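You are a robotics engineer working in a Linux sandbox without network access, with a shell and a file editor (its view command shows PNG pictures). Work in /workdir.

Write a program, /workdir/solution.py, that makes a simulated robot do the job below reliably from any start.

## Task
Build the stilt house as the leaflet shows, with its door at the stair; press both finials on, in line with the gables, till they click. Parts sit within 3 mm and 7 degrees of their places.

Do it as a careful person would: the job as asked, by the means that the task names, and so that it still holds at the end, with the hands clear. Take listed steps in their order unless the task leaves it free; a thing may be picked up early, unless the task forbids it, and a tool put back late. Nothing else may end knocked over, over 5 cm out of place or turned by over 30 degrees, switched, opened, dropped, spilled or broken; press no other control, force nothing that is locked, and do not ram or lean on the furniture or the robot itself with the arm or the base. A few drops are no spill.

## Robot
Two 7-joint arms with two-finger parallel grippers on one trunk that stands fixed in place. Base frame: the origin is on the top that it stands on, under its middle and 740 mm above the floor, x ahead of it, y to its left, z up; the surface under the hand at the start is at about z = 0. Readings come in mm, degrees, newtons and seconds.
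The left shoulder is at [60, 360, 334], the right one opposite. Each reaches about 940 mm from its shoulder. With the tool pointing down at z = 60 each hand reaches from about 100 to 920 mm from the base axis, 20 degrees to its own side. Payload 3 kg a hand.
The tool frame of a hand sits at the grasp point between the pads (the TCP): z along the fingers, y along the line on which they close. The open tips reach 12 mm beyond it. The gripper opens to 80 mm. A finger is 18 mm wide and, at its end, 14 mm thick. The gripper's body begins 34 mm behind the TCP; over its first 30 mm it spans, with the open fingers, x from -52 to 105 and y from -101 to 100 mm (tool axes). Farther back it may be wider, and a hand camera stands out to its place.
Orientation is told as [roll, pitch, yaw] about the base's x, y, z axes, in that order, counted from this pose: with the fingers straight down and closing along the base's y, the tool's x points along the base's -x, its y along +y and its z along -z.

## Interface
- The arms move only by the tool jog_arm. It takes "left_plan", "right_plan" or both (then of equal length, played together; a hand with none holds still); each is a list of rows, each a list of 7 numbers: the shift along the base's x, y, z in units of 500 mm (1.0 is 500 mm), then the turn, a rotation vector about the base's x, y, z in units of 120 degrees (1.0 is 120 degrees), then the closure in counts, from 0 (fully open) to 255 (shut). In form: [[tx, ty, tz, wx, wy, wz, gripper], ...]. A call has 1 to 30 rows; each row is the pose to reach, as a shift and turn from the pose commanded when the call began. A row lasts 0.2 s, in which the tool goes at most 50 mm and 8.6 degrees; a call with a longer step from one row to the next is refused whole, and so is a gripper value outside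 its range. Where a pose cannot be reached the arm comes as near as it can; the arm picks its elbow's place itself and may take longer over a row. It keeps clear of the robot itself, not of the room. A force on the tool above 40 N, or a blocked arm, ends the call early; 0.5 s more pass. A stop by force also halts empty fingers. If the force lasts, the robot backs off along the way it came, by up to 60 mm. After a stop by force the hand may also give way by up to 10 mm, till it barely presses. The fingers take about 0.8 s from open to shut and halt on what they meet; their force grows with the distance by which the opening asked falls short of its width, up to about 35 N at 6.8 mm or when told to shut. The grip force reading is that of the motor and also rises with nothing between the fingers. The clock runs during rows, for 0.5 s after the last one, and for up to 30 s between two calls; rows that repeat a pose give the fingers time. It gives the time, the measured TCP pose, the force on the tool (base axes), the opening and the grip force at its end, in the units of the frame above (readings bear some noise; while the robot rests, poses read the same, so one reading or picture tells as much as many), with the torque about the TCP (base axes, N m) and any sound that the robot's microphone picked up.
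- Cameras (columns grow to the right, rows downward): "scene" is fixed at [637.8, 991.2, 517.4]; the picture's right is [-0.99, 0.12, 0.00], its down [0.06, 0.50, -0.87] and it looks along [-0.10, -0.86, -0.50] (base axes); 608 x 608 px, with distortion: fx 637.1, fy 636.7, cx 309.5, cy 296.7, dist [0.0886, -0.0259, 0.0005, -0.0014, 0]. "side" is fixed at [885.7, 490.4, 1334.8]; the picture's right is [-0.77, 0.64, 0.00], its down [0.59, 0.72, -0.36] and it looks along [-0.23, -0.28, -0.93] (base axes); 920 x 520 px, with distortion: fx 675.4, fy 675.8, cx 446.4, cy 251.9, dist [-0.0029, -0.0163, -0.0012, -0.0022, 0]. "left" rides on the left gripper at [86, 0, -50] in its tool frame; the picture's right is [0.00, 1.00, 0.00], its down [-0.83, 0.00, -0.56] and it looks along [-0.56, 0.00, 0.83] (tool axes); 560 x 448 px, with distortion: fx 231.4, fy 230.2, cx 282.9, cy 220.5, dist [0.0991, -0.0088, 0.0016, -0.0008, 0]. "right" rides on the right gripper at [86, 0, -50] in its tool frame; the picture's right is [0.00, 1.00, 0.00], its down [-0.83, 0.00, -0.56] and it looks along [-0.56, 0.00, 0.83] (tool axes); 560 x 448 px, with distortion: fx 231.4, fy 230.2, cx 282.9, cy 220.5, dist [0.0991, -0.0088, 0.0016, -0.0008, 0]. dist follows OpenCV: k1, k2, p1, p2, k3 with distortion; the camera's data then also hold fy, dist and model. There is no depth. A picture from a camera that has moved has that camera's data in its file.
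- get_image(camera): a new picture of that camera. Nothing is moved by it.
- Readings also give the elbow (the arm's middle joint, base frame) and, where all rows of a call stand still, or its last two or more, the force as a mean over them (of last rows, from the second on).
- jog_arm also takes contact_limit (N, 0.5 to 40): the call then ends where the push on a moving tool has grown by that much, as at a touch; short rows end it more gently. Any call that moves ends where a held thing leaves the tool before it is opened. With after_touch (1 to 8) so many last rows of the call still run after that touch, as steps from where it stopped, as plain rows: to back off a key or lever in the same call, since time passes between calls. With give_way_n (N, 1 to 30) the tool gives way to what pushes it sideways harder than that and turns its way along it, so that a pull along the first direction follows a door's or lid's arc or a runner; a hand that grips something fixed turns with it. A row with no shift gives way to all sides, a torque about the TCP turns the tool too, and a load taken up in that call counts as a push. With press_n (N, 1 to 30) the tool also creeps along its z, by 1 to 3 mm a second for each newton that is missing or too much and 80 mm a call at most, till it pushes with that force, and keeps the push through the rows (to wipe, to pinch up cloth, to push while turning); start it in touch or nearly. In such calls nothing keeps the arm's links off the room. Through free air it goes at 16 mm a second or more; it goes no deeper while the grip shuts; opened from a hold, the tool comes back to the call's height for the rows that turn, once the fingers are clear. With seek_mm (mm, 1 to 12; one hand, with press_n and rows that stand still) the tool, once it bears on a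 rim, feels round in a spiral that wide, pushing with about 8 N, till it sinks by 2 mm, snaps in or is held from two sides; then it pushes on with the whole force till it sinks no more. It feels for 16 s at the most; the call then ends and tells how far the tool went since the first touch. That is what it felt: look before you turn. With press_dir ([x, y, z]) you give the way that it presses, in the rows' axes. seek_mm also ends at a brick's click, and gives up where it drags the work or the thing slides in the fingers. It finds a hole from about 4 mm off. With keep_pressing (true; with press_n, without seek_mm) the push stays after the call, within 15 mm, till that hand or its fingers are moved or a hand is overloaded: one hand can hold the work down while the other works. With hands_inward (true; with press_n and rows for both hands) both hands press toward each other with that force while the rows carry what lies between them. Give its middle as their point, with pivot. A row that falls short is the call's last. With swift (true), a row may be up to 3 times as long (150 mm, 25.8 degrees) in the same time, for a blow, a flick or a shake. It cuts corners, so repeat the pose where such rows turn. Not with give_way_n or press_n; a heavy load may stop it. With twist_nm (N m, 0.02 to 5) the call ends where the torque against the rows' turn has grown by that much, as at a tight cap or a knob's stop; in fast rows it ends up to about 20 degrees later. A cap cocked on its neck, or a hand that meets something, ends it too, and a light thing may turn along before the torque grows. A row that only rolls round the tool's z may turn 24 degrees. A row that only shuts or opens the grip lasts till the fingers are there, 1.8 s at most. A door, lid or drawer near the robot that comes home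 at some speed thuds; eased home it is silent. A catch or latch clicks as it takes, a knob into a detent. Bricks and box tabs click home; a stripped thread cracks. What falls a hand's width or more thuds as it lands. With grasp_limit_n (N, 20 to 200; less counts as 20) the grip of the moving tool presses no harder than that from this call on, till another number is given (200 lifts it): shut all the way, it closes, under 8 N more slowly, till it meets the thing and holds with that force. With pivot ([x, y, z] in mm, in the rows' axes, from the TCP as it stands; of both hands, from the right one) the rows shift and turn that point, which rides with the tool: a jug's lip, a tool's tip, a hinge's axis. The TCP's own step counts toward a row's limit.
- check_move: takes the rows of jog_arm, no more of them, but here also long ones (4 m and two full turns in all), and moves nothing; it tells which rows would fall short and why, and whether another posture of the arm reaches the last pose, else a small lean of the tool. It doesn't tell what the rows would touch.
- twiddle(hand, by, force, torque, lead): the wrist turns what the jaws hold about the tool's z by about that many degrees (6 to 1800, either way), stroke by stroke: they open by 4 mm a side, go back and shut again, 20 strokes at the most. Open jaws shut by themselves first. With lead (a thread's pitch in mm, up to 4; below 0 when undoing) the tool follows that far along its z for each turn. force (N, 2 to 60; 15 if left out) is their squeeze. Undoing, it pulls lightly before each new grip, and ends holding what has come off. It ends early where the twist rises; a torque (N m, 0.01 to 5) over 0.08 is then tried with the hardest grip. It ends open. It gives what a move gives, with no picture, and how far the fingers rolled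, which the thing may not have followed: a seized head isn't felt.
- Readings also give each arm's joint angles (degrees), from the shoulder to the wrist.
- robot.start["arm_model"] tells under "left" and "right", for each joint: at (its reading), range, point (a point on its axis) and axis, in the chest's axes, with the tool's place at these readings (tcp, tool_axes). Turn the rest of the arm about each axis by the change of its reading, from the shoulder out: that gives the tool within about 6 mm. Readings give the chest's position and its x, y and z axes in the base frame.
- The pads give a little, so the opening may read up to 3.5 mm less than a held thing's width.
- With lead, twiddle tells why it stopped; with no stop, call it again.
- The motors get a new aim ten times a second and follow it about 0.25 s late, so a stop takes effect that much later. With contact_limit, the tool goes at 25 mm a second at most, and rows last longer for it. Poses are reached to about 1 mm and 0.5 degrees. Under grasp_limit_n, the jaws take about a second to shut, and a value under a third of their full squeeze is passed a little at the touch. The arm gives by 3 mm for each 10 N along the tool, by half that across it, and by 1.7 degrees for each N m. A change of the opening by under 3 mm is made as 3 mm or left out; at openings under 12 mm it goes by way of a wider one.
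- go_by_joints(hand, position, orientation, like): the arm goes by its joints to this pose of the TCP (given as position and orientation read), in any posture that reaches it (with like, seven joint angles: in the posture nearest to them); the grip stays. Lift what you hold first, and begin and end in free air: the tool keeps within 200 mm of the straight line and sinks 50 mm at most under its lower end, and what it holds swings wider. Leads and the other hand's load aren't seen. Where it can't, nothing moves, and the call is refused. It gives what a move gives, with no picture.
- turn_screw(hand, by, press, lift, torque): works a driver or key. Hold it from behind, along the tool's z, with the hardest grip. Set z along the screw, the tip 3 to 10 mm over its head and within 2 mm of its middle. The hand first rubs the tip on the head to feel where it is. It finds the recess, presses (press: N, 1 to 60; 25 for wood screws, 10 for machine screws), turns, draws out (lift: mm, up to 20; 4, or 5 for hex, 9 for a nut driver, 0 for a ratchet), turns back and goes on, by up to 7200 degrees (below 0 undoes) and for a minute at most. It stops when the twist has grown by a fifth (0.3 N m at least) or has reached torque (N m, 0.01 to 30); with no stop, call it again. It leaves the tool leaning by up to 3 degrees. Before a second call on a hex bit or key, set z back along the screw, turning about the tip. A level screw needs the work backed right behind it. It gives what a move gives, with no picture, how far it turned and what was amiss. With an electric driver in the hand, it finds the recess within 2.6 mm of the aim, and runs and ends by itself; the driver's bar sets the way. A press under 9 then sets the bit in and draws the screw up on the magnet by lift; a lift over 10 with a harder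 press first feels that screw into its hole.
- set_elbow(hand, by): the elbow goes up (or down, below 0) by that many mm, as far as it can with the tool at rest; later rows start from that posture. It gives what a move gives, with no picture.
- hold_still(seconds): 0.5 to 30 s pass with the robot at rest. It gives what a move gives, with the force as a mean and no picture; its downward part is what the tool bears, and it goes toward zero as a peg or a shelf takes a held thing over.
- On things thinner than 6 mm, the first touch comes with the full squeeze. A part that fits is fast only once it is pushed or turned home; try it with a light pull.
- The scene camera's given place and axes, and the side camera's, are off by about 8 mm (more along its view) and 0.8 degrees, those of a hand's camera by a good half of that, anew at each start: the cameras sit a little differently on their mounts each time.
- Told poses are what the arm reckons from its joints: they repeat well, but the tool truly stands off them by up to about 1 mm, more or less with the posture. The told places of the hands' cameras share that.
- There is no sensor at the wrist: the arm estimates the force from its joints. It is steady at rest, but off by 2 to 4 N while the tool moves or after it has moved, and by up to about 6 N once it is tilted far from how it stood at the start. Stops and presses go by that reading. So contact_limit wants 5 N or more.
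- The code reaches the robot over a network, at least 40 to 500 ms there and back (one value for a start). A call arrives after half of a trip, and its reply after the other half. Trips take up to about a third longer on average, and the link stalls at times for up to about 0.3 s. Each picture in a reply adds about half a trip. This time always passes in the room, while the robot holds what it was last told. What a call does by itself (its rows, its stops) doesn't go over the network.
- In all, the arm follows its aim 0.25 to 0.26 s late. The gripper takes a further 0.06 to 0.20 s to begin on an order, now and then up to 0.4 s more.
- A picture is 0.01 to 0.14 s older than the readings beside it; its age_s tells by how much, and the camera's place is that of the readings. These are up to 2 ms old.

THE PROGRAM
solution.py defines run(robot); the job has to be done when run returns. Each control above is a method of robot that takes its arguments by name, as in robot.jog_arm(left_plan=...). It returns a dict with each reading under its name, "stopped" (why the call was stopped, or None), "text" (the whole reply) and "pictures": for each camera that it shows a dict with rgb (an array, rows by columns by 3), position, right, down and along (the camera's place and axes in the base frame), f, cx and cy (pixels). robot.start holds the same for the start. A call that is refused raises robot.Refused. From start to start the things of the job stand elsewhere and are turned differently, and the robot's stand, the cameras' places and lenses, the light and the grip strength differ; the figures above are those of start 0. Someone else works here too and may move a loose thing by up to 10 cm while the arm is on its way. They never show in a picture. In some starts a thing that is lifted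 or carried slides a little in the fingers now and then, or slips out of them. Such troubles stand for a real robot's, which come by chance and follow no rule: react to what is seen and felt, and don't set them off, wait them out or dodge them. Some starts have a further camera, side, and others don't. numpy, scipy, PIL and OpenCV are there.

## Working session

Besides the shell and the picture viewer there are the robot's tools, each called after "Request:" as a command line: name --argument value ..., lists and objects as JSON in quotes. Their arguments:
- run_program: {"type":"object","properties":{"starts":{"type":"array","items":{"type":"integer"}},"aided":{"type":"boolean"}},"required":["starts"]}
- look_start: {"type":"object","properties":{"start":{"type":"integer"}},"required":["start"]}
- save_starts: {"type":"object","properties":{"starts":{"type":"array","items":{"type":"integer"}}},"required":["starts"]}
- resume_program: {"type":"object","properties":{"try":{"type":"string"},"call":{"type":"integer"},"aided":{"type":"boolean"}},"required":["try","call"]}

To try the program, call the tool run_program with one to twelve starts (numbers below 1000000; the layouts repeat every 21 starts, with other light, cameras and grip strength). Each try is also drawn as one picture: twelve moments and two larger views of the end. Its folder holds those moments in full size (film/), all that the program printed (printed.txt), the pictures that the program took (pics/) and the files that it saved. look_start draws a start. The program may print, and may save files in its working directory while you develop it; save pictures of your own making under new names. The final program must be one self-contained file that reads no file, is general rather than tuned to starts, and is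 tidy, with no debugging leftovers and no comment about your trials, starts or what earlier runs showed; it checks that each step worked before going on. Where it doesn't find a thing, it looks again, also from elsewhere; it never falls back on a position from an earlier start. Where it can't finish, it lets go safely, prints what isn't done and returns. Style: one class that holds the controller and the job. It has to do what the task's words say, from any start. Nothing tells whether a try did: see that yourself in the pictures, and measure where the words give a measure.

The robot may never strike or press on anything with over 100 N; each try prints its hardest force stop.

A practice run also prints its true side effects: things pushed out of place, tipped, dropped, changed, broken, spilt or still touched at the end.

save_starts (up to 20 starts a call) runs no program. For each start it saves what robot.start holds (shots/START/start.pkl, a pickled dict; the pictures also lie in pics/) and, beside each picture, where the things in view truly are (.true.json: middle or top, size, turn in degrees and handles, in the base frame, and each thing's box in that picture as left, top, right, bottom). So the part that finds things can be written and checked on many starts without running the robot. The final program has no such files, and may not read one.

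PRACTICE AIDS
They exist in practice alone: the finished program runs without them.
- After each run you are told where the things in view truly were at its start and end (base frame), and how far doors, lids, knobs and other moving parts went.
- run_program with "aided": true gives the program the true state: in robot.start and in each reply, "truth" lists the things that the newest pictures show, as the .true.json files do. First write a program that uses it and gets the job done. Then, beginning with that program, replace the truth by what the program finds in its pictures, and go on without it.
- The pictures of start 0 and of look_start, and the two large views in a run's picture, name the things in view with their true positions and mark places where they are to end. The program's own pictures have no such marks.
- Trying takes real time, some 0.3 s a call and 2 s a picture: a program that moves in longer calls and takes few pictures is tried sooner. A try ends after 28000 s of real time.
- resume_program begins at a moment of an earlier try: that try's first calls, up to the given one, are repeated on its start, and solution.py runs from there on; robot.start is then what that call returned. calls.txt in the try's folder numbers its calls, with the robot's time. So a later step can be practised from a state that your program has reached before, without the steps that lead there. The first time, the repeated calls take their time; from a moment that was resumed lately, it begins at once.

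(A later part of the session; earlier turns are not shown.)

Request:
resume_program --try "043_start199" --call 392

```text
start 199: the program ran to its end; ended at 1634 s after 510 calls; force stops 0; side effects: none; picture: runs/047_start199/film.png
truly, at the start (base frame, mm): garden board middle [504.0, 81.0, 9.0], turned -6.0 degrees; stilt middle [542.0, -245.0, 42.0], turned 90.0 degrees; stilt middle [494.0, -245.0, 42.0], turned 90.0 degrees; stilt middle [446.0, -245.0, 42.0], turned 90.0 degrees; stilt middle [398.0, -245.0, 42.0], turned 90.0 degrees; house floor middle [618.0, 364.0, 18.0], turned -66.0 degrees; window wall middle [508.0, -110.0, 37.0], turned 90.0 degrees; door wall middle [563.0, -110.0, 37.0], turned 90.0 degrees; gable middle [453.0, -110.0, 58.0], turned 90.0 degrees; gable middle [398.0, -110.0, 58.0], turned 90.0 degrees; tiled stair middle [514.0, 526.0, 29.0], turned -100.0 degrees; model jar middle [304.0, 561.0, 17.0], turned 26.0 degrees; house roof middle [436.0, 314.0, 45.0], turned 90.0 degrees; crossed finial middle [250.0, 318.0, 8.0], turned 12.0 degrees; crossed finial middle [339.0, 406.0, 8.0], turned 176.0 degrees; leaflet middle [230.0, 62.0, 133.0], turned 94.0 degrees
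truly, at the end (base frame, mm): garden board middle [505.0, 82.0, 9.0], turned -6.0 degrees; stilt middle [466.0, 130.0, 42.0], turned 84.0 degrees; stilt middle [553.0, 121.0, 42.0], turned 84.0 degrees; stilt middle [461.0, 89.0, 42.0], turned -6.0 degrees; stilt middle [549.0, 80.0, 42.0], turned 174.0 degrees; house floor middle [508.0, 105.0, 84.0], turned -6.0 degrees; window wall middle [511.0, 140.0, 95.0], turned 174.0 degrees; door wall middle [504.0, 69.0, 95.0], turned 174.0 degrees; gable middle [449.0, 110.0, 116.0], turned 84.0 degrees; gable middle [505.0, 259.0, 3.0], turned 67.0 degrees; tiled stair middle [499.0, 29.0, 42.0], turned -7.0 degrees; model jar middle [545.0, 15.0, 30.0], turned -176.0 degrees; house roof middle [420.0, 145.0, 92.0], turned -167.0 degrees; crossed finial middle [250.0, 318.0, 8.0], turned 12.0 degrees; crossed finial middle [365.0, 176.0, 138.0], turned -167.0 degrees; leaflet middle [230.0, 62.0, 133.0], turned 94.0 degrees
Trying again: the finial is not seen in its seat.
Trying again: the finial does not click.
Trying again: the finial is not seen in its seat.
Trying again: the finial is not seen in its seat.
Trying again: the finial does not click.
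Trying again: the finial does not click.
Trying again: the finial is not seen in its seat.
Trying again: the finial is not seen in its seat.
Trying again: the finial does not click.
Trying again: the finial is not seen in its seat.
Trying again: the finial is not seen in its seat.
Trying again: the finial does not click.
Trying again: the finial is not seen in its seat.
Trying again: the finial is not seen in its seat.
Trying again: the finial is not seen in its seat.
Trying again: the finial is not seen in its seat.
Trying again: the finial is not seen in its seat.
FAIL the finial is not found again
END clock 1634 cpu 117 real 1517 calls 510
MISHAPS [('finial', 17)] OPEN ['finial', 'finial']
```

Request:
resume_program --try "035_start157" --call 415

```text
start 157: the program ran to its end; ended at 1757 s after 515 calls; force stops 0; side effects: none; picture: runs/048_start157/film.png
truly, at the start (base frame, mm): garden board middle [504.0, 81.0, 9.0], turned -6.0 degrees; stilt middle [542.0, -245.0, 42.0], turned 90.0 degrees; stilt middle [494.0, -245.0, 42.0], turned 90.0 degrees; stilt middle [446.0, -245.0, 42.0], turned 90.0 degrees; stilt middle [398.0, -245.0, 42.0], turned 90.0 degrees; house floor middle [618.0, 364.0, 18.0], turned -66.0 degrees; window wall middle [508.0, -110.0, 37.0], turned 90.0 degrees; door wall middle [563.0, -110.0, 37.0], turned 90.0 degrees; gable middle [453.0, -110.0, 58.0], turned 90.0 degrees; gable middle [398.0, -110.0, 58.0], turned 90.0 degrees; tiled stair middle [514.0, 527.0, 29.0], turned -100.0 degrees; model jar middle [303.0, 562.0, 17.0], turned 26.0 degrees; house roof middle [436.0, 314.0, 45.0], turned 90.0 degrees; crossed finial middle [250.0, 318.0, 8.0], turned 12.0 degrees; crossed finial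 middle [338.0, 406.0, 8.0], turned 176.0 degrees; leaflet middle [230.0, 62.0, 133.0], turned 94.0 degrees
truly, at the end (base frame, mm): garden board middle [504.0, 82.0, 9.0], turned -6.0 degrees; stilt middle [465.0, 130.0, 41.0], turned -96.0 degrees; stilt middle [553.0, 121.0, 42.0], turned -96.0 degrees; stilt middle [461.0, 88.0, 42.0], turned 174.0 degrees; stilt middle [548.0, 79.0, 42.0], turned 174.0 degrees; house floor middle [507.0, 105.0, 84.0], turned -5.0 degrees; window wall middle [510.0, 140.0, 95.0], turned 175.0 degrees; door wall middle [503.0, 69.0, 95.0], turned -5.0 degrees; gable middle [447.0, 110.0, 116.0], turned 85.0 degrees; gable middle [566.0, 99.0, 116.0], turned 85.0 degrees; tiled stair middle [498.0, 29.0, 42.0], turned -6.0 degrees; model jar middle [544.0, 15.0, 30.0], turned 160.0 degrees; house roof middle [505.0, 105.0, 151.0], turned 175.0 degrees; crossed finial middle [250.0, 318.0, 8.0], turned 12.0 degrees; crossed finial middle [448.0, 110.0, 205.0], turned 174.0 degrees; leaflet middle [230.0, 62.0, 133.0], turned 94.0 degrees
Trying again: the finial does not click.
Trying again: the finial does not click.
Trying again: the finial is not seen in its seat.
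Trying again: the finial does not click.
Trying again: the finial is not seen in its seat.
Trying again: the finial does not click.
Trying again: the finial is not seen in its seat.
Trying again: the finial does not click.
Trying again: the finial is not seen in its seat.
Trying again: the finial is not seen in its seat.
Trying again: the finial does not click.
Trying again: the finial does not click.
Trying again: the finial does not click.
Trying again: the finial is not seen in its seat.
Trying again: the finial is not seen in its seat.
Trying again: the finial is not seen in its seat.
Trying again: the finial is not seen in its seat.
Trying again: the finial is not seen in its seat.
Trying again: the finial does not click.
FAIL the finial does not click
END clock 1757 cpu 77 real 1618 calls 515
MISHAPS [('finial', 20)] OPEN ['finial', 'finial']
```

```bash
cd /workdir/runs; for d in 047* 048*; do echo "## $d"; cut -c1-170 $d/log.txt; done
```

```text
## 047_start199
== finial 12 @call 3 t=730
 plan left c4 w4 lean 0/0 open 24/20
  roof slip [ 0. -0. -0.]
 [8] seat m0.60 [-0.1 -0.1 -0.4] [0.9 0.2 0.2]
 press 8 F [-0.8  0.4  9. ] [ 1.  -0.3 -0.5] 3.5 False z 214.8
 press 12 F [-0.7  0.3 11.3] [-0.3  0.2 -0.1] 3.5 False z 214.3
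 press 16 F [-0.3  0.2 17.1] [-0.1 -0.6 -0.2] 3.5 False z 214.2
 press 20 F [ 1.  -0.1 21.1] [-0.5  0.5 -0.2] 3.5 False z 214.0
 press 25 F [ 0.7  0.6 25.1] [ 0.7 -0.1 -0.1] 3.5 False z 213.8
 press 30 F [ 2.6 -0.5 29.6] [-0.3 -0.2 -0.5] 3.5 False z 213.7
 press 30 F [ 0.4 -0.5 29.7] [-0.2  0.4 -1.2] 3.5 False z 213.2
  roof slip [ 1.4 -0.1 -0. ]
 [23] MISS finial by lose m0.47 at [452.4 110.5 203.8] 
Trying again: the finial is not seen in its seat.
  [31] best place finial m0.70 views 3 [452.2 110.4 205.1] [0.0, 0.0, 1.0]
  [36] best place finial m0.71 views 5 [452.1 110.4 205.2] [0.0, 0.0, 1.0]
  check boar 0.59/1090 wind 0.00/0 door 0.00/0 gabl 0.67/259 gabl 0.00/0 roof 0.84/1896 floo 0.55/327
== finial 12 @call 36 t=784
 plan left c4 w4 lean 0/0 open 24/20
  roof slip [ 1.6 -0.2 -0. ]
 [41] seat m0.58 [ 0.1 -0.  -0.2] [0.6 0.  0.3]
 press 8 F [1.2 1.9 7.4] [ 0.8 -0.9 -0.6] 3.5 False z 213.9
 press 12 F [-0.6  1.5 11.8] [ 0.1  0.  -0.1] 3.5 False z 213.3
 press 16 F [-0.3  0.2 15. ] [-0.3  0.  -0.1] 3.5 False z 213.2
 press 20 F [ 0.2 -0.3 20.3] [-0.7  0.2 -0.1] 3.5 False z 213.1
 press 25 F [-1.   0.2 24.8] [ 0.7 -0.4 -0.1] 3.5 False z 213.0
 press 30 F [-2.4  1.5 29.1] [-0.1  0.1 -0.5] 3.5 False z 212.9
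 press 30 F [-1.  -0.4 31. ] [ 0.   0.5 -0.1] 3.5 False z 212.4
  roof slip [-0.1  0.   0. ]
 [56] seat m0.56 [ 0.3 -0.1 -0.3] [-0.1  0.1  0. ]
Trying again: the finial does not click.
== finial 12 @call 56 t=820
 plan left c4 w4 lean 0/0 open 24/20
  roof slip [-0.2  0.   0. ]
 [60] seat m0.59 [ 0.2 -0.1 -0.3] [0.5 0.2 0.1]
 press 8 F [-1.4 -0.5  7.4] [ 0.8 -0.2 -0.1] 3.5 False z 215.2
 press 12 F [-2.1 -0.4 10.7] [ 0.5  0.  -0.3] 3.5 False z 215.1
 press 16 F [ 0.   0.9 15.9] [-0.8  0.  -0.2] 3.5 False z 214.8
 press 20 F [-1.8  1.8 19.1] [-0.1 -0.8  0. ] 3.5 False z 214.6
 press 25 F [-2.3  0.5 24.7] [ 0.4  0.3 -0.2] 3.5 False z 214.6
 press 30 F [ 0.9  0.4 29.3] [ 0.   0.6 -2.3] 3.9 False z 214.4
 press 30 F [-0.3  0.4 30.2] [-0.2  0.   0. ] 3.9 False z 212.1
  roof slip [-0.4  0.   0. ]
 [75] MISS finial by lose m0.47 at [448.2 111.6 203.3] 
Trying again: the finial is not seen in its seat.
  [82] best place finial m0.72 views 3 [447.8 111.2 205.4] [-0.0, -0.0, 1.0]
  [87] best place finial m0.73 views 5 [447.8 111.2 205.3] [-0.0, 0.0, 1.0]
  check wind 0.00/0 door 0.00/0 gabl 0.54/228 gabl 0.00/0 roof 0.84/1890 floo 0.55/309 boar 0.74/1089
== finial 12 @call 87 t=873
 plan left c4 w4 lean 0/0 open 24/20
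  roof slip [-0.7  0.1  0. ]
 [92] seat m0.64 [-0.1  0.1  0.1] [0.5 0.3 0.1]
 press 8 F [-0.2  1.5  7.7] [ 2.2 -0.4 -0.6] 3.5 False z 215.4
 press 12 F [-0.4 -0.2 11.4] [-1.  -0.4  0. ] 3.5 False z 214.8
 press 16 F [ 0.1 -1.7 14.6] [ 0.   0.7 -0.2] 3.5 False z 214.8
 press 20 F [-0.6  1.  20.4] [ 0.  -0.4 -0.2] 3.5 False z 214.6
 press 25 F [-0.2  0.2 25.6] [ 0.1  0.2 -0.1] 3.5 False z 214.4
 press 30 F [-0.6  0.3 29.5] [-0.3  0.2 -0.4] 3.5 False z 214.3
 press 30 F [-0.4  0.6 29.1] [-0.5 -0.3 -1.3] 3.9 False z 213.9
  roof slip [-0.2  0.   0. ]
 [107] MISS finial by lose m0.45 at [448.6 111.9 203.6] 
Trying again: the finial is not seen in its seat.
  [114] best place finial m0.69 views 3 [448.3 110.9 205.5] [-0.0, -0.0, 1.0]
  [119] best place finial m0.70 views 5 [448.2 111.  205.4] [0.0, -0.0, 1.0]
  check wind 0.00/0 door 0.00/0 gabl 0.60/239 gabl 0.00/0 roof 0.83/1889 floo 0.53/313 boar 0.72/1147
== finial 12 @call 119 t=932
 plan left c4 w4 lean 0/0 open 24/20
  roof slip [-0.3  0.  -0. ]
 [125] seat m0.62 [-0.2 -0.  -0.1] [ 0.2 -0.1 -0.1]
 press 8 F [-1.3  1.4  8.6] [ 0.7 -0.2 -0.7] 3.5 False z 214.7
 press 12 F [-3.3 -0.3 11. ] [ 0.4 -0.2 -0.1] 3.5 False z 214.0
 press 16 F [-3.4 -0.6 15.6] [-0.1  0.1 -0.1] 3.5 False z 213.9
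 press 20 F [-3.6 -2.  20.2] [-0.5  0.3 -0.2] 3.5 False z 213.8
 press 25 F [-2.   0.  24.3] [ 0.6 -0.6 -0.1] 3.5 False z 213.6
 press 30 F [-2.2  1.3 29.4] [-0.5  0.1 -0.6] 3.5 False z 213.5
 press 30 F [-1.4  0.4 29.9] [-0.7  0.1 -0.6] 3.5 False z 212.9
  roof slip [ 0. -0.  0.]
 [140] seat m0.50 [-0.1 -0.  -1. ] [-1.1 -0.2  0.9]
Trying again: the finial does not click.
== finial 12 @call 140 t=968
 plan left c4 w4 lean 1/0 open 24/20
  roof slip [ 0. -0.  0.]
 [144] seat m0.61 [-0.1 -0.1 -0.3] [-0.8 -0.2 -0. ]
 press 8 F [-0.6  1.2  7.5] [ 0.6 -0.5 -0.4] 3.5 False z 214.3
 press 12 F [-1.8 -1.  13.9] [-0.2  0.3 -0.2] 3.5 False z 213.9
 press 16 F [-2.1 -1.5 15.5] [ 0.5  0.4 -0.3] 3.5 False z 213.7
 press 20 F [-2.3 -0.2 19.7] [-0.9 -0.6 -0.1] 3.5 False z 213.4
 press 25 F [-3.4  0.2 24.7] [ 1.5 -0.4  0. ] 3.5 False z 213.3
 press 30 F [-0.8  1.3 29.3] [-1.5  0.4 -0.8] 3.5 False z 213.3
 press 30 F [-0.5  1.4 29.9] [ 0.   0.1 -0.5] 3.5 False z 212.5
  roof slip [-0.2  0.  -0. ]
 [159] seat m0.49 [-0.1 -0.1 -1.4] [-1.8  0.2  0. ]
Trying again: the finial does not click.
== finial 12 @call 159 t=997
 plan left c4 w4 lean 2/0 open 24/20
  roof slip [-0.2  0.  -0. ]
 [163] seat m0.61 [-0.  -0.2 -0.2] [-1.7 -0.1  0.3]
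 press 8 F [0.  1.4 8.4] [ 1.6 -0.4 -0.6] 3.5 False z 214.9
 press 12 F [-0.3  0.3 13.1] [-0.4 -0.1 -0.2] 3.5 False z 214.3
 press 16 F [-0.8 -0.3 18.4] [-0.8 -0.6 -0.2] 3.5 False z 214.1
 press 20 F [-1.4  0.  18.6] [0.5 1.3 0. ] 3.5 False z 213.9
 press 25 F [-0.4  0.7 24.6] [-0.8 -0.7 -0.2] 3.5 False z 213.9
 press 30 F [-1.4  0.9 31.1] [ 0.9  0.1 -2.1] 3.5 False z 213.7
 press 30 F [ 0.2 -1.4 30. ] [-1.   0.5  0.2] 3.5 False z 211.6
  roof slip [ 0.6 -0.1  0. ]
 [178] MISS finial by lose m0.40 at [450.1 112.3 203.3] 
Trying again: the finial is not seen in its seat.
  [185] best place finial m0.69 views 3 [449.6 110.9 205.6] [0.0, 0.0, 1.0]
  [190] best place finial m0.70 views 5 [449.7 111.1 205.6] [0.0, 0.0, 1.0]
  check wind 0.00/0 door 0.00/0 gabl 0.59/251 gabl 0.00/0 roof 0.82/1922 floo 0.64/320 boar 0.70/1144
== finial 12 @call 190 t=1048
 plan left c4 w4 lean 0/0 open 24/20
  roof slip [ 0.5 -0.1  0. ]
 [195] seat m0.61 [-0.2 -0.1 -0.3] [ 0.9 -0.   0.4]
 press 8 F [0.2 0.6 7.9] [-0.6 -0.4 -0.6] 3.5 False z 215.2
 press 12 F [-1.6  0.6 12. ] [ 0.7 -0.2 -0.3] 3.5 False z 214.6
 press 16 F [-1.   0.4 16.7] [-0.1  0.5 -0.1] 3.5 False z 214.3
 press 20 F [-0.9 -0.3 18.5] [-0.6 -0.3  0. ] 3.5 False z 214.2
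 press 25 F [-1.1 -0.9 24.3] [ 0.7  0.3 -0.2] 3.5 False z 214.2
 press 30 F [-1.3 -1.3 31. ] [ 0.5 -0.4 -1.5] 3.5 False z 214.0
 press 30 F [ 0.2  0.6 32.6] [-1.6  0.4 -0.7] 3.5 False z 212.5
  roof slip [-0.4  0.  -0. ]
 [210] MISS finial by lose m0.41 at [447.9 111.1 202.7] 
Trying again: the finial is not seen in its seat.
  [217] best place finial m0.69 views 3 [447.7 111.1 204.8] [0.0, -0.01, 1.0]
  [222] best place finial m0.72 views 5 [447.8 111.1 204.9] [0.0, 0.0, 1.0]
  check wind 0.00/0 door 0.00/0 gabl 0.51/239 gabl 0.00/0 roof 0.77/1932 floo 0.38/314 boar 0.61/1149
== finial 12 @call 222 t=1108
 plan left c4 w4 lean 0/0 open 24/20
  roof slip [-0.5  0.1 -0. ]
 [227] seat m0.61 [-0.4  0.1 -0. ] [-0.  -0.4  0.2]
 press 8 F [-1.2  2.1  6.8] [ 1.5 -0.4 -0.3] 3.5 False z 214.4
 press 12 F [-1.6  1.1 12.2] [ 0.1  0.  -0.2] 3.5 False z 214.1
 press 16 F [-0.9 -0.6 14.9] [-0.9 -0.1 -0.1] 3.5 False z 213.9
 press 20 F [-1.6  1.3 22.1] [ 0.9 -0.3 -0.2] 3.5 False z 213.8
 press 25 F [-1.9  0.2 25.8] [-0.7  0.5 -0.2] 3.5 False z 213.6
 press 30 F [-3.3  0.1 28.9] [-0.5 -0.2 -0.7] 3.5 False z 213.4
 press 30 F [-3.7 -0.8 28.1] [0.2 0.1 0. ] 3.5 False z 212.7
  roof slip [-0.1  0.  -0. ]
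 [242] seat m0.61 [-0.3 -0.2 -0.5] [-0.6 -0.2  0.6]
Trying again: the finial does not click.
== finial 12 @call 242 t=1144
 plan left c4 w4 lean 0/0 open 24/20
  roof slip [-0.  0. -0.]
 [246] seat m0.60 [-0.2  0.  -0.2] [ 0.5 -0.1  0.2]
 press 8 F [-1.6 -1.   7.2] [ 1.  -0.6 -0.5] 3.5 False z 214.9
 press 12 F [-0.8  0.  12. ] [-0.6  0.2 -0.2] 3.5 False z 214.4
 press 16 F [-1.6 -0.7 16.3] [-0.3  0.4 -0.1] 3.5 False z 214.2
 press 20 F [-0.8  2.7 19.6] [ 0.5 -0.4 -0.1] 3.5 False z 214.1
 press 25 F [-2.5  1.  26.2] [-0.2 -0.3 -0.1] 3.5 False z 214.0
 press 30 F [-3.3 -0.4 29.8] [ 0.   0.2 -0.2] 3.5 False z 213.9
 press 30 F [-2.6  0.4 29.5] [-0.4  0.3 -1.5] 3.5 False z 213.7
  roof slip [-0.  0. -0.]
 [261] MISS finial by lose m0.48 at [449.1 111.5 203.8] 
Trying again: the finial is not seen in its seat.
  [268] best place finial m0.69 views 3 [448.7 110.8 205.2] [-0.0, 0.0, 1.0]
  [273] best place finial m0.70 views 5 [448.7 110.8 205.2] [-0.01, 0.0, 1.0]
  check wind 0.00/0 door 0.00/0 gabl 0.52/247 gabl 0.00/0 roof 0.80/1936 floo 0.50/316 boar 0.71/1141
== finial 12 @call 273 t=1196
 plan left c4 w4 lean 0/0 open 24/20
  roof slip [-0.1  0.  -0. ]
 [278] seat m0.62 [-0.3  0.1  0. ] [ 0.3 -0.   0.3]
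 press 8 F [-2.7  0.3  9.3] [ 0.3 -0.3 -0.9] 3.5 False z 215.7
 press 12 F [-2.9  1.2 11.7] [0.8 0.  0.1] 3.5 False z 214.8
 press 16 F [-2.2  2.4 15.8] [-0.3 -0.3 -0.2] 3.5 False z 214.9
 press 20 F [-1.9  0.5 19.5] [-0.1  0.4 -0.1] 3.5 False z 214.7
 press 25 F [-1.7  1.2 25.1] [-0.3 -0.1  0. ] 3.5 False z 214.6
 press 30 F [-2.2 -1.5 29.4] [-0.1  0.1 -1.6] 3.5 False z 214.6
 press 30 F [-3.3 -1.3 30. ] [ 0.1 -0.1 -0.5] 3.5 False z 213.0
  roof slip [ 0.1 -0.   0. ]
 [293] MISS finial by lose m0.49 at [449.3 111.4 203.9] 
Trying again: the finial is not seen in its seat.
  [300] best place finial m0.69 views 3 [449.  110.6 205.6] [-0.0, 0.0, 1.0]
  [305] best place finial m0.70 views 5 [449.  110.6 205.2] [-0.0, 0.0, 1.0]
  check wind 0.00/0 door 0.00/0 gabl 0.54/242 gabl 0.00/0 roof 0.85/1875 floo 0.46/313 boar 0.72/1141
== finial 12 @call 305 t=1256
 plan left c4 w4 lean 0/0 open 24/20
  roof slip [ 0.1 -0.   0. ]
 [310] seat m0.57 [-0.2 -0.2 -0.4] [ 0.4 -0.2  0.2]
 press 8 F [-0.4  1.2  7.2] [ 0.5 -0.1 -0.5] 3.5 False z 213.6
 press 12 F [-0.4  0.  12.2] [ 0.3  0.4 -0.2] 3.5 False z 213.1
 press 16 F [-0.7  1.4 15.4] [-0.5 -0.4  0. ] 3.5 False z 212.9
 press 20 F [-1.4 -0.8 20.5] [-0.5 -0.3 -0.1] 3.5 False z 212.9
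 press 25 F [ 0.4  1.  24.8] [1.4 0.1 0. ] 3.5 False z 212.8
 press 30 F [ 0.1  0.3 30.1] [-0.7 -0.8 -0.8] 3.5 False z 212.8
 press 30 F [-0.4 -0.5 28.7] [-1.6  1.  -0.2] 3.5 False z 212.0
  roof slip [-0.1  0.  -0. ]
 [325] seat m0.48 [ 0.1  0.2 -0.8] [-0.8 -0.4  1.4]
Trying again: the finial does not click.
== finial 12 @call 325 t=1292
 plan left c4 w4 lean 1/0 open 24/20
  roof slip [-0.1  0.  -0. ]
 [329] seat m0.61 [-0.   0.1 -0. ] [-1.3 -0.1  0.8]
 press 8 F [-1.5  1.1  8.6] [ 1.3 -0.8 -0.4] 3.5 False z 214.6
 press 12 F [-0.8 -1.4 12. ] [-0.9  1.  -0.2] 3.5 False z 214.2
 press 16 F [-0.1  2.1 16.7] [ 0.1 -1.3 -0.2] 3.5 False z 214.0
 press 20 F [-0.5  1.2 20.3] [-0.2  0.5  0. ] 3.5 False z 213.8
 press 25 F [-0.9  1.1 24.5] [ 0.4  0.8 -0.1] 3.5 False z 213.8
 press 30 F [-3.   0.2 30. ] [-0.2 -0.3 -0.1] 3.5 False z 213.7
 press 30 F [-1.6 -0.1 28.1] [ 0.1 -0.2 -1.9] 3.5 False z 213.6
  roof slip [ 0.2 -0.   0. ]
 [344] MISS finial by lose m0.55 at [449.5 111.1 203.8] 
Trying again: the finial is not seen in its seat.
  [351] best place finial m0.69 views 3 [449.2 110.3 205.5] [-0.0, -0.0, 1.0]
  [356] best place finial m0.71 views 5 [449.1 110.4 205.4] [0.0, -0.0, 1.0]
  check wind 0.00/0 door 0.00/0 gabl 0.55/243 gabl 0.00/0 roof 0.83/1926 floo 0.42/316 boar 0.70/1143
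== finial 12 @call 356 t=1344
 plan left c4 w4 lean 0/0 open 24/20
  roof slip [ 0.1 -0.   0. ]
 [361] seat m0.60 [-0.2  0.1  0.2] [-0.2  0.1  0.4]
 press 8 F [-2.   1.9  8.1] [ 0.5 -0.4 -0.2] 3.5 False z 215.3
 press 12 F [-0.6  2.1 14.3] [ 0.2 -0.3 -0.2] 3.5 False z 215.1
 press 16 F [ 1.9  1.3 14.2] [-0.4  0.7  0. ] 3.5 False z 214.9
 press 20 F [-0.4  2.  21.8] [-0.2 -0.6 -0.2] 3.5 False z 214.9
 press 25 F [-0.6  1.8 24.4] [ 0.   0.4 -0.1] 3.5 False z 214.7
 press 30 F [-0.6  1.9 29.5] [ 0.1 -0.3 -1.4] 3.5 False z 214.6
 press 30 F [-1.1  0.2 28.9] [-0.4 -0.1 -0.9] 3.5 False z 213.2
  roof slip [-0.3  0.  -0. ]
 [376] MISS finial by lose m0.50 at [448.2 111.3 204. ] 
Trying again: the finial is not seen in its seat.
  [383] best place finial m0.68 views 3 [448.1 110.4 205.1] [0.01, 0.0, 1.0]
  [388] best place finial m0.71 views 5 [448.1 110.3 205.2] [0.0, 0.01, 1.0]
  check wind 0.00/0 door 0.00/0 gabl 0.49/241 gabl 0.00/0 roof 0.81/1931 floo 0.35/312 boar 0.63/1141
== finial 12 @call 388 t=1403
 plan left c4 w4 lean 0/0 open 24/20
  roof slip [-0.3  0.  -0. ]
 [394] seat m0.60 [-0.2  0.2  0.2] [ 0.  -0.1  0.1]
 press 8 F [-1.2  0.2  6.8] [ 1.8 -0.5 -0.5] 3.5 False z 215.2
 press 12 F [ 0.4 -1.9 12.3] [-1.2  0.6  0. ] 3.5 False z 214.7
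 press 16 F [-0.3  0.5 14.6] [-0.4 -0.2 -0.1] 3.5 False z 214.7
 press 20 F [-0.3 -0.2 20.4] [ 0.7 -0.3 -0.3] 3.5 False z 214.6
 press 25 F [-1.6  0.4 26.8] [ 0.   0.  -0.2] 3.5 False z 214.3
 press 30 F [-0.6  1.8 28.8] [ 0.3  0.3 -2. ] 3.5 False z 214.1
 press 30 F [-0.8  1.4 30.3] [-0.9 -0.5  0.1] 3.5 False z 212.1
  roof slip [ 0.1 -0.   0. ]
 [409] MISS finial by lose m0.47 at [449.2 111.1 204.1] 
Trying again: the finial is not seen in its seat.
  [416] best place finial m0.69 views 3 [448.8 110.4 205. ] [-0.0, 0.01, 1.0]
  [421] best place finial m0.70 views 5 [448.7 110.5 205.1] [0.0, 0.0, 1.0]
  check wind 0.00/0 door 0.00/0 gabl 0.52/247 gabl 0.00/0 roof 0.80/1929 floo 0.46/315 boar 0.68/1141
== finial 12 @call 421 t=1464
 plan left c4 w4 lean 0/0 open 24/20
  roof slip [-0.  0. -0.]
 [426] seat m0.62 [-0.4  0.2  0.1] [-0.3 -0.2  0.2]
 press 8 F [0.3 0.2 7.7] [ 0.3 -0.3 -0.5] 3.5 False z 216.0
 press 12 F [-0.1  1.2 11.2] [ 0.4 -0.3 -0.3] 3.5 False z 215.5
 press 16 F [-1.7  1.  16.2] [ 0.   0.4 -0.1] 3.5 False z 215.2
 press 20 F [-0.1  1.9 19.4] [-0.7  0.  -0.2] 3.5 False z 215.1
 press 25 F [-0.6  2.  24.8] [ 0.7 -0.4  0. ] 3.5 False z 214.9
 press 30 F [ 0.   1.3 28.8] [-1.   0.5 -2.3] 3.5 False z 214.9
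 press 30 F [-1.9  0.5 28.9] [ 0.5 -0.7 -1.2] 3.5 False z 212.6
  roof slip [ 0.3 -0.   0. ]
 [441] MISS finial by lose m0.22 at [449.4 110.1 201.3] 
Trying again: the finial is not seen in its seat.
  [448] best place finial m0.68 views 3 [453.  110.1 205.5] [-0.0, 0.0, 1.0]
  [453] best place finial m0.69 views 5 [453.  110.3 205.3] [0.0, 0.0, 1.0]
  check wind 0.00/0 door 0.00/0 gabl 0.58/247 gabl 0.00/0 roof 0.61/1946 floo 0.61/318 boar 0.69/1141
== finial 12 @call 453 t=1522
 plan left c14 w16 lean 0/0 open 36/32
 [458] confirm m0.75 [ 0.1 -0.3  0. ] [ 0. -0.  0.]
   [463] jog_arm stopped=None heard: thud
 [465] load m0.61/0.64 s3 [-0.1  0.9 -0.2] [-2.9 -5.1  0. ] base [-0.1 -0.6 -0.1] [ 0.   0.  -0.3] vis [140, 44]
 [468] load m0.65/0.67 s0 [ 0.   0.2 -0.1] [-0.  -0.  -0.2] base [-0.2 -0.4  0.1] [ 0.   0.  -0.2] vis [144, 41]
 lower 0.9 F [-1.8  0.9  6.7] off [0.5 0.2 0.9]
  roof slip [-0.1  0.  -0. ]
 [474] MISS finial by lose m0.03 at [450.1 110.  208.4] 
Trying again: the finial is not seen in its seat.
   find level=True 0.33 (array([497., 249.,   8.]), [-0.0, 1.0, 0.0])
< truncated lines 271-333 >
...g again: the finial is not seen in its seat.
  [68] best place finial m0.64 views 3 [447.9 111.3 206.2] [-0.0, -0.01, 1.0]
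  [73] best place finial m0.68 views 5 [447.9 111.4 205.8] [-0.01, -0.0, 1.0]
  check boar 0.71/1147 wind 0.00/0 door 0.00/0 gabl 0.51/207 gabl 0.00/0 roof 0.82/1914 floo 0.81/258
== finial 12 @call 73 t=937
 plan left c4 w4 lean 0/0 open 24/20
  roof slip [-1.8  0.2 -0. ]
 [78] seat m0.60 [ 0.  -0.1 -0.2] [ 0.1  0.1 -0.3]
 press 8 F [-1.1  2.1  7.2] [ 0.8 -0.3 -0.4] 3.8 False z 214.6
 press 12 F [-1.2  1.3 11. ] [ 0.1  0.6 -0.3] 3.8 False z 214.2
 press 16 F [-1.3  1.2 14.8] [ 0.1  0.1 -0.1] 3.8 False z 213.9
 press 20 F [-0.5  1.7 19.1] [-1.2 -0.4 -0.2] 3.8 False z 213.8
 press 25 F [-1.2  1.3 25.1] [0.6 0.2 0.1] 3.8 False z 213.6
 press 30 F [-1.4  1.4 29.3] [ 0.6 -0.1 -1.8] 3.8 False z 213.7
 press 30 F [-0.7  1.4 29.3] [-0.3 -0.2  0. ] 3.8 False z 211.9
  roof slip [-1.8  0.2 -0. ]
 [93] seat m0.48 [ 0.2  0.7 -1.3] [-0.1  0.3 -0.6]
Trying again: the finial does not click.
== finial 12 @call 93 t=975
 plan left c4 w4 lean 0/0 open 24/20
  roof slip [-1.8  0.2 -0. ]
 [97] seat m0.55 [ 0.1  0.1 -0.4] [-0.5  0.3 -0.7]
 press 8 F [-2.3  2.2  9.2] [ 0.9 -0.3 -0.6] 3.8 False z 214.9
 press 12 F [-1.6  1.9 12.6] [-0.1  0.5 -0.2] 3.8 False z 214.3
 press 16 F [-0.6  1.1 16.3] [-1.2  0.4 -0.2] 3.8 False z 214.1
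 press 20 F [-1.8  2.2 20.3] [ 0.8 -0.6  0.1] 3.8 False z 213.9
 press 25 F [-1.9  1.8 24.6] [ 0.2  0.1 -0.6] 3.8 False z 214.0
 press 30 F [-1.7  1.8 31.7] [-0.5  0.  -1.1] 3.8 False z 213.4
 press 30 F [-1.6  2.5 31.3] [ 0.3 -0.3  0. ] 3.8 False z 212.3
  roof slip [-0.2  0.  -0. ]
 [112] MISS finial by lose m0.44 at [449.  110.7 203.9] 
Trying again: the finial is not seen in its seat.
  [119] best place finial m0.66 views 3 [448.7 110.4 205.4] [-0.0, 0.01, 1.0]
  [124] best place finial m0.70 views 5 [448.6 110.4 205.8] [-0.01, -0.01, 1.0]
  check wind 0.00/0 door 0.00/0 gabl 0.54/220 gabl 0.00/0 roof 0.82/1912 floo 0.52/269 boar 0.67/1149
== finial 12 @call 124 t=1031
 plan left c4 w4 lean 1/0 open 24/20
  roof slip [-0.4  0.  -0. ]
 [129] seat m0.60 [0.  0.3 0.2] [ 1.1  0.  -0.6]
 press 8 F [-0.6  1.3  7.7] [ 0.7 -0.6 -0.5] 3.8 False z 214.7
 press 12 F [-1.4  0.4 12.2] [ 0.9  0.9 -0.3] 3.8 False z 214.2
 press 16 F [ 0.1  1.2 16.4] [-1.1 -0.8  0. ] 3.8 False z 213.9
 press 20 F [-0.8  1.5 18.9] [ 0.7  0.4 -0.1] 3.8 False z 213.9
 press 25 F [-0.4  1.8 24.7] [-0.3 -0.2 -0.1] 3.8 False z 213.8
 press 30 F [-0.6  0.6 30.4] [-0.1  0.5 -1.4] 3.8 False z 213.7
 press 30 F [-0.8  1.7 30.7] [ 0.2 -0.8  0. ] 3.8 False z 212.3
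  roof slip [-0.1  0.  -0. ]
 [144] seat m0.52 [ 0.4  0.1 -0.7] [ 0.1  0.1 -0.6]
Trying again: the finial does not click.
== finial 12 @call 144 t=1068
 plan left c4 w4 lean 0/0 open 24/20
  roof slip [-0.1  0.  -0. ]
 [148] seat m0.57 [0.3 0.3 0.3] [ 0.2  0.2 -0.6]
 press 8 F [1.  0.9 7.7] [ 0.  -0.3 -0.5] 3.8 False z 215.2
 press 12 F [ 0.   1.2 11. ] [ 1.1  0.1 -0.1] 3.8 False z 214.7
 press 16 F [ 0.4  0.8 17.4] [-0.2  0.3 -0.2] 3.8 False z 214.6
 press 20 F [ 0.1  1.2 19.6] [-0.3 -0.2 -0.1] 3.8 False z 214.4
 press 25 F [-0.1  0.9 23.6] [-0.5 -0.2 -0.1] 3.8 False z 214.3
 press 30 F [-1.1  1.7 30.9] [ 0.5 -0.3 -2.2] 3.8 False z 214.2
 press 30 F [-0.1  0.8 30.3] [-1.1  0.5 -0.4] 3.8 False z 212.0
  roof slip [-0.3  0.  -0. ]
 [163] MISS finial by lose m0.48 at [448.  111.  203.5] 
Trying again: the finial is not seen in its seat.
  [170] best place finial m0.65 views 3 [448.  110.7 206.1] [-0.0, -0.01, 1.0]
  [175] best place finial m0.69 views 5 [447.9 110.9 205.9] [-0.01, -0.0, 1.0]
  check wind 0.00/0 door 0.00/0 gabl 0.55/222 gabl 0.00/0 roof 0.82/1910 floo 0.34/270 boar 0.53/1149
== finial 12 @call 175 t=1124
 plan left c4 w4 lean 0/0 open 24/20
  roof slip [-0.4  0.  -0. ]
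 [180] seat m0.60 [-0.1  0.4  0.4] [ 0.1  0.  -0.5]
 press 8 F [-0.4  1.5  9.5] [ 1.2 -0.5 -0.7] 3.5 False z 215.4
 press 12 F [ 0.   1.  11.5] [-0.2  0.3 -0.1] 3.5 False z 214.7
 press 16 F [ 0.1  1.1 15.5] [-0.2 -0.2 -0.1] 3.5 False z 214.6
 press 20 F [-0.5  0.3 19.5] [0.4 0.3 0. ] 3.5 False z 214.5
 press 25 F [-1.3  1.1 25.7] [ 0.3 -0.4 -0.2] 3.5 False z 214.5
 press 30 F [-1.4  1.1 29.7] [-1.8  0.1 -1.7] 3.8 False z 214.3
 press 30 F [-0.7  1.2 29.2] [ 0.6  0.6 -0.1] 3.8 False z 212.6
  roof slip [-0.1  0.  -0. ]
 [195] seat m0.47 [-0.1  1.  -1.1] [-0.1 -0.1 -0.4]
Trying again: the finial does not click.
== finial 12 @call 195 t=1161
 plan left c4 w4 lean 0/0 open 24/20
  roof slip [-0.2  0.  -0. ]
 [199] seat m0.51 [-0.1  1.2 -1.1] [-0.2 -0.  -0.2]
 press 8 F [0.1 2.3 9.1] [ 0.5  0.  -0.6] 3.8 False z 213.8
 press 12 F [-0.4  2.2 11.4] [0.8 0.  0. ] 3.8 False z 213.2
 press 16 F [ 0.   1.6 15.4] [-0.8  0.3 -0.2] 3.8 False z 213.2
 press 20 F [-1.1  2.3 20.9] [ 0.5 -0.6 -0.1] 3.8 False z 213.0
 press 25 F [-0.9  1.7 25.2] [ 0.   0.3 -0.1] 3.8 False z 212.9
 press 30 F [-1.6  1.  30.1] [-0.3  0.1 -1.4] 3.8 False z 212.8
 press 30 F [-1.   1.1 29.8] [-0.5  0.2  0.2] 3.8 False z 211.4
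  roof slip [-0.2  0.  -0. ]
 [214] MISS finial by lose m0.41 at [447.8 111.7 203. ] 
Trying again: the finial is not seen in its seat.
  [221] best place finial m0.69 views 3 [447.8 110.4 205.8] [-0.0, 0.0, 1.0]
  [226] best place finial m0.70 views 5 [447.8 110.4 205.7] [-0.01, 0.01, 1.0]
  check wind 0.00/0 door 0.00/0 gabl 0.55/224 gabl 0.00/0 roof 0.84/1906 floo 0.31/270 boar 0.50/1139
== finial 12 @call 226 t=1217
 plan left c4 w4 lean 1/0 open 24/20
  roof slip [-0.3  0.  -0. ]
 [231] seat m0.59 [-0.2  0.  -0.2] [-0.3 -0.1 -0.3]
 press 8 F [-0.5  1.3  9.4] [ 1.5 -0.3 -0.7] 3.8 False z 214.1
 press 12 F [ 0.2  2.  11.6] [-0.6 -0.1 -0.3] 3.8 False z 213.4
 press 16 F [ 0.   2.3 15.7] [-0.4  0.  -0.1] 3.8 False z 213.1
 press 20 F [-0.4  2.3 19. ] [ 0.7  0.1 -0.1] 3.8 False z 213.0
 press 25 F [-0.3  1.4 23.4] [-0.3  0.4 -0.2] 3.8 False z 212.9
 press 30 F [-0.2  1.3 29.7] [-0.8 -0.2 -1.2] 4.0 False z 212.7
 press 30 F [-0.7  1.5 29.7] [ 1.  -0.7  0. ] 4.0 False z 211.5
  roof slip [ 0.1 -0.   0. ]
 [246] MISS finial by lose m0.49 at [448.4 110.8 203.6] 
Trying again: the finial is not seen in its seat.
  [253] best place finial m0.66 views 3 [448.3 110.3 205.8] [-0.0, -0.01, 1.0]
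  [258] best place finial m0.69 views 5 [448.2 110.3 205.6] [-0.0, -0.0, 1.0]
  check wind 0.00/0 door 0.00/0 gabl 0.44/226 gabl 0.00/0 roof 0.84/1911 floo 0.32/271 boar 0.53/1141
== finial 12 @call 258 t=1280
 plan left c4 w4 lean 0/0 open 24/20
  roof slip [-0.  0. -0.]
 [263] seat m0.60 [-0.1 -0.1 -0.2] [ 0.5  0.1 -0.4]
 press 8 F [-0.7  0.9  7.6] [ 0.2 -0.5 -0.3] 4.0 False z 214.4
 press 12 F [-0.8  0.6 11.7] [ 0.5  0.4 -0.1] 4.0 False z 214.1
 press 16 F [-0.3  0.8 15. ] [-0.1 -0.2 -0.2] 4.0 False z 214.0
 press 20 F [-0.7  1.6 21.3] [-0.1 -0.3 -0.2] 4.0 False z 213.8
 press 25 F [-0.3  1.1 25.7] [-0.3  0.  -0.1] 4.0 False z 213.6
 press 30 F [-0.4  0.2 29.8] [-0.1  0.5 -0.2] 4.0 False z 213.5
 press 30 F [-0.5  1.  30.2] [ 0.  -0.5  0. ] 4.0 False z 213.3
  roof slip [-0.1  0.  -0. ]
 [278] seat m0.57 [-0.  -0.2 -0.4] [ 0.3  0.1 -0.5]
Trying again: the finial does not click.
== finial 12 @call 278 t=1318
 plan left c4 w4 lean 0/0 open 24/20
  roof slip [-0.1  0.  -0. ]
 [282] seat m0.59 [-0.  -0.1 -0.2] [ 0.3  0.  -0.8]
 press 8 F [0.4 1.9 7.7] [ 0.4 -0.4 -0.4] 3.8 False z 213.8
 press 12 F [-0.1  1.5 11.6] [ 0.7  0.3 -0.3] 3.8 False z 213.4
 press 16 F [ 0.  1. 17.] [ 0.3  0.4 -0.2] 3.8 False z 213.1
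 press 20 F [ 0.6  2.1 19. ] [-1.5 -1.   0.1] 3.8 False z 212.9
 press 25 F [-0.7  1.4 25.2] [ 1.1  0.1 -0.3] 3.8 False z 213.0
 press 30 F [-0.7  0.  29.5] [-0.9  0.7 -0.8] 3.8 False z 212.7
 press 30 F [-0.9  1.  31.9] [ 0.1 -0.2  0. ] 3.8 False z 211.9
  roof slip [ 0. -0.  0.]
 [297] seat m0.56 [ 0.  -0.3 -0.8] [-1.6  0.1 -0.5]
Trying again: the finial does not click.
== finial 12 @call 297 t=1349
 plan left c4 w4 lean 2/0 open 24/20
  roof slip [ 0. -0.  0.]
 [301] seat m0.61 [-0.  -0.2 -0.3] [-0.9 -0.  -0.4]
 press 8 F [0.6 0.8 7.2] [ 1.  -0.6 -0.3] 3.8 False z 214.2
 press 12 F [ 0.7  1.1 12.8] [-0.3 -0.3 -0.3] 3.8 False z 213.9
 press 16 F [ 0.1  0.7 16.2] [ 0.1  0.8 -0.1] 3.8 False z 213.6
 press 20 F [ 0.2  0.6 20.2] [-0.6 -0.1 -0.3] 3.8 False z 213.5
 press 25 F [-0.7  1.2 25.4] [ 0.4 -0.3 -0.7] 3.8 False z 213.2
 press 30 F [-0.8  1.  28.4] [-0.3  0.2 -0.2] 3.8 False z 212.5
 press 30 F [-1.1  1.1 30.3] [0.1 0.  0. ] 3.8 False z 212.3
  roof slip [ 0.3 -0.   0. ]
 [316] seat m0.51 [ 0.4  0.3 -1.1] [-1.1  0.   0.4]
Trying again: the finial does not click.
== finial 12 @call 316 t=1380
 plan left c4 w4 lean 1/0 open 24/20
  roof slip [ 0.4 -0.   0. ]
 [320] seat m0.58 [ 0.2 -0.1  0. ] [-1.1  0.2 -0.6]
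 press 8 F [0.6 1.  9. ] [ 0.  -0.7 -0.4] 3.8 False z 215.0
 press 12 F [ 0.1  0.6 12.4] [ 0.4  0.5 -0.2] 3.8 False z 214.6
 press 16 F [ 0.9  0.7 16.5] [-0.4  0.   0. ] 3.8 False z 214.4
 press 20 F [ 1.5  0.6 18.5] [-0.7 -0.2 -0.3] 3.8 False z 214.4
 press 25 F [-0.1  1.3 24.9] [ 1.  -0.6  0.1] 3.8 False z 214.1
 press 30 F [-0.7  1.2 29.7] [ 0.   0.7 -2.6] 3.8 False z 214.2
 press 30 F [ 0.1  0.9 29.9] [-0.6  0.3  0. ] 3.8 False z 211.6
  roof slip [-0.1  0.  -0. ]
 [335] MISS finial by lose m0.41 at [449.  110.9 202.8] 
Trying again: the finial is not seen in its seat.
  [342] best place finial m0.68 views 3 [448.7 110.1 205.8] [-0.01, -0.0, 1.0]
  [347] best place finial m0.69 views 5 [448.7 110.2 205.7] [-0.01, 0.0, 1.0]
  check wind 0.00/0 door 0.00/0 gabl 0.60/226 gabl 0.00/0 roof 0.84/1910 floo 0.39/270 boar 0.64/1140
== finial 12 @call 347 t=1436
 plan left c4 w4 lean 0/0 open 24/20
  roof slip [-0.2  0.  -0. ]
 [353] seat m0.61 [-0.   0.1  0.2] [-0.   0.1 -0.6]
 press 8 F [0.4 0.6 7.2] [ 0.5 -0.2 -0.5] 3.8 False z 214.5
 press 12 F [-0.4  1.3 13. ] [ 0.7 -0.2 -0.1] 3.8 False z 214.0
 press 16 F [ 0.2  1.1 16.5] [-0.4  0.  -0.1] 3.8 False z 213.9
 press 20 F [ 0.   0.9 20.2] [-0.4  0.7  0. ] 3.8 False z 213.8
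 press 25 F [-0.4  1.3 24.4] [ 0.4 -0.3 -0.5] 3.8 False z 213.8
 press 30 F [-0.6  2.1 28.9] [-0.9 -0.3 -1.9] 3.8 False z 213.3
 press 30 F [-0.8  2.1 31. ] [ 0.3 -0.1  0. ] 3.8 False z 211.4
  roof slip [-0.1  0.  -0. ]
 [368] MISS finial by lose m0.48 at [448.3 110.7 204.1] 
Trying again: the finial is not seen in its seat.
  [375] best place finial m0.69 views 3 [448.3 110.2 205.6] [0.0, 0.0, 1.0]
  [380] best place finial m0.70 views 5 [448.3 110.2 205.6] [-0.0, 0.01, 1.0]
  check wind 0.00/0 door 0.00/0 gabl 0.53/229 gabl 0.00/0 roof 0.85/1909 floo 0.38/270 boar 0.56/1139
== finial 12 @call 380 t=1500
 plan left c4 w4 lean 0/0 open 24/20
  roof slip [-0.3  0.  -0. ]
 [385] seat m0.61 [-0.1  0.2  0.1] [ 0.3  0.1 -0.3]
 press 8 F [0.5 1.1 7.4] [ 1.   0.1 -0.3] 3.8 False z 215.0
 press 12 F [ 1.1  0.9 11. ] [ 0.1 -0.5 -0.1] 3.8 False z 214.7
 press 16 F [ 1.1  0.  14.9] [ 0.   0.5 -0.2] 3.8 False z 214.6
 press 20 F [ 1.3  1.1 20.7] [-0.8 -0.6 -0.1] 3.8 False z 214.4
 press 25 F [ 0.9  0.5 24.8] [ 0.3  0.1 -0.1] 3.8 False z 214.3
 press 30 F [ 0.1  0.2 29.4] [ 0.5  0.6 -1.8] 3.8 False z 214.2
 press 30 F [ 0.2  1.4 29. ] [-0.9 -0.7 -0.1] 3.8 False z 212.4
  roof slip [-0.  0. -0.]
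 [400] MISS finial by lose m0.53 at [449.4 110.5 204. ] 
Trying again: the finial is not seen in its seat.
  [407] best place finial m0.70 views 3 [449.4 110.  205.5] [-0.0, 0.0, 1.0]
  [412] best place finial m0.71 views 5 [449.3 110.  205.5] [-0.0, 0.0, 1.0]
  check wind 0.00/0 door 0.00/0 gabl 0.54/228 gabl 0.00/0 roof 0.86/1902 floo 0.48/270 boar 0.64/1136
== finial 12 @call 412 t=1562
 plan left c4 w4 lean 0/0 open 24/20
  roof slip [-0.  0. -0.]
 [417] seat m0.61 [-0.1  0.1  0.1] [-0.1 -0.1 -0.4]
 press 8 F [-0.2  1.4  7.5] [-0.1 -0.3 -0.4] 3.8 False z 214.5
 press 12 F [-0.8  1.8 13.7] [ 1.1 -0.4 -0.2] 3.8 False z 214.1
 press 16 F [ 0.4  0.3 15.4] [-0.4  0.5 -0.1] 3.8 False z 213.9
 press 20 F [ 0.5  0.7 21.1] [-0.7  0.   0. ] 3.8 False z 213.8
 press 25 F [-0.6  1.5 25.1] [ 0.9 -0.2 -0.1] 3.8 False z 213.8
 press 30 F [-0.9  1.4 29.9] [-0.1  0.2 -2. ] 3.8 False z 213.7
 press 30 F [-0.3  1.1 29.5] [-0.9  0.2 -0.3] 3.8 False z 211.7
  roof slip [ 1.7 -0.2  0. ]
 [432] MISS finial by lose m0.52 at [451.5 110.6 203.8] 
Trying again: the finial is not seen in its seat.
  [439] best place finial m0.69 views 3 [451.2 110.3 205.6] [-0.0, 0.01, 1.0]
  [444] best place finial m0.70 views 5 [451.2 110.2 205.7] [-0.0, 0.0, 1.0]
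  check wind 0.00/0 door 0.00/0 gabl 0.55/242 gabl 0.00/0 roof 0.85/1912 floo 0.52/280 boar 0.70/1142
== finial 12 @call 444 t=1625
 plan left c4 w4 lean 0/0 open 24/20
  roof slip [ 1.7 -0.2  0. ]
 [449] seat m0.60 [-0.2 -0.1 -0.2] [-0.1 -0.1 -0. ]
 press 8 F [0.6 2.6 9.1] [ 0.4 -1.3 -0.4] 3.8 False z 214.6
 press 12 F [ 0.2  2.  13.3] [ 0.   0.4 -0.2] 3.8 False z 214.2
 press 16 F [ 0.2  1.8 15.6] [-0.3  0.6 -0.5] 3.8 False z 214.0
 press 20 F [ 0.4  2.9 19.5] [ 0.  -0.9  0.1] 3.8 False z 213.5
 press 25 F [ 0.1  1.5 23.7] [ 0.5  0.3 -0.2] 3.8 False z 213.6
 press 30 F [ 0.2  1.5 28.3] [-1.   0.2 -1.6] 3.8 False z 213.4
 press 30 F [-0.6  1.2 31.3] [ 0.7 -0.1 -0.1] 3.8 False z 211.8
  roof slip [ 0. -0.  0.]
 [464] MISS finial by lose m0.45 at [448.7 110.6 203.9] 
Trying again: the finial is not seen in its seat.
  [471] best place finial m0.68 views 3 [448.6 110.3 205.6] [-0.01, 0.01, 1.0]
  [476] best place finial m0.71 views 5 [448.6 110.2 205.7] [-0.01, 0.0, 1.0]
  check wind 0.00/0 door 0.00/0 gabl 0.53/229 gabl 0.00/0 roof 0.85/1908 floo 0.39/269 boar 0.62/1140
== finial 12 @call 476 t=1688
 plan left c4 w4 lean 0/0 open 24/20
  roof slip [-0.1  0.  -0. ]
 [481] seat m0.59 [-0.1 -0.1 -0.2] [-0.2 -0.1 -0.2]
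 press 8 F [0.  1.4 7.8] [ 0.7 -0.6 -0.4] 3.8 False z 214.5
 press 12 F [-0.5  1.4 11.9] [ 0.1  0.8 -0.2] 3.8 False z 214.1
 press 16 F [-0.3  2.  15.9] [-0.4 -0.4 -0.2] 3.8 False z 213.9
 press 20 F [-0.6  2.7 20.1] [ 0.2 -0.5  0. ] 3.8 False z 213.7
 press 25 F [-1.2  1.4 26.3] [-0.2  0.5 -0.3] 3.8 False z 213.7
 press 30 F [-1.   2.2 30. ] [ 0.5  0.  -0.7] 3.8 False z 213.4
 press 30 F [-0.9  1.8 29.9] [-1.1  0.  -0.2] 3.8 False z 212.7
  roof slip [-0.2  0.  -0. ]
 [496] seat m0.52 [-0.3 -0.1 -0.9] [-1.5 -0.2 -0.2]
Trying again: the finial does not click.
== finial 12 @call 496 t=1726
 plan left c4 w4 lean 2/0 open 24/20
  roof slip [-0.2  0.  -0. ]
 [500] seat m0.52 [-0.3 -0.  -0.7] [-2.3  0.  -0.1]
 press 8 F [-0.7  1.9  7.9] [ 1.2 -0.8 -0.3] 3.8 False z 214.6
 press 12 F [ 0.   1.  13.6] [-0.6  0.8 -0.5] 3.8 False z 214.3
 press 16 F [ 0.3  1.7 15.9] [-0.2 -0.8  0. ] 3.8 False z 213.8
 press 20 F [ 0.   1.5 19.7] [ 0.1  0.4 -0.1] 3.8 False z 213.8
 press 25 F [-0.3  1.5 24.2] [ 0.7 -0.1 -0.3] 3.8 False z 213.7
 press 30 F [ 0.1  1.4 30.2] [-1.   0.  -0.1] 3.8 False z 213.4
 press 30 F [ 0.   1.1 30. ] [0.3 0.  0. ] 3.8 False z 213.3
  roof slip [ 0.1 -0.   0. ]
 [515] seat m0.56 [-0.1 -0.7 -0.6] [-2.4  0.1 -0.4]
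FAIL the finial does not click
END clock 1757 cpu 77 real 1618 calls 515
MISHAPS [('finial', 20)] OPEN ['finial', 'finial']
```

```bash
cd /workdir; cp /tmp/final_045.py solution.py; cd runs; echo "tries with 'does not click':"; grep -l "does not click" 0[34]*/printed.txt | tr '\n' ' '; echo; echo "tries with 'finial is not seen in its seat':"; grep -c "finial is not seen in its seat" 0[34]*/printed.txt | grep -v ":0" | tr '\n' ' '; echo; python - <<'E'
import glob,re
from collections import Counter
F=Counter(); odd=[]
for f in sorted(glob.glob('/workdir/runs/0[34]*/log.txt')):
    if f.split('/')[3][:3] in('047','048'): continue
    L=open(f).read().split('\n')
    for i,l in enumerate(L):
        if 'heard' in l and ('click' in l or 'snap' in l):
            m=re.match(r' press (\d+)',L[i+1])
            if m: F[int(m[1])]+=1
            else: odd.append((f.split('/')[3],l[:70],L[i+1][:50]))
print(sorted(F.items())); print(len(odd),odd[:6])
E
```

```text
tries with 'does not click':
047_start199/printed.txt 048_start157/printed.txt 
tries with 'finial is not seen in its seat':
047_start199/printed.txt:12 048_start157/printed.txt:10 
[(8, 8), (12, 44), (16, 31), (20, 49), (25, 7)]
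0 []
```

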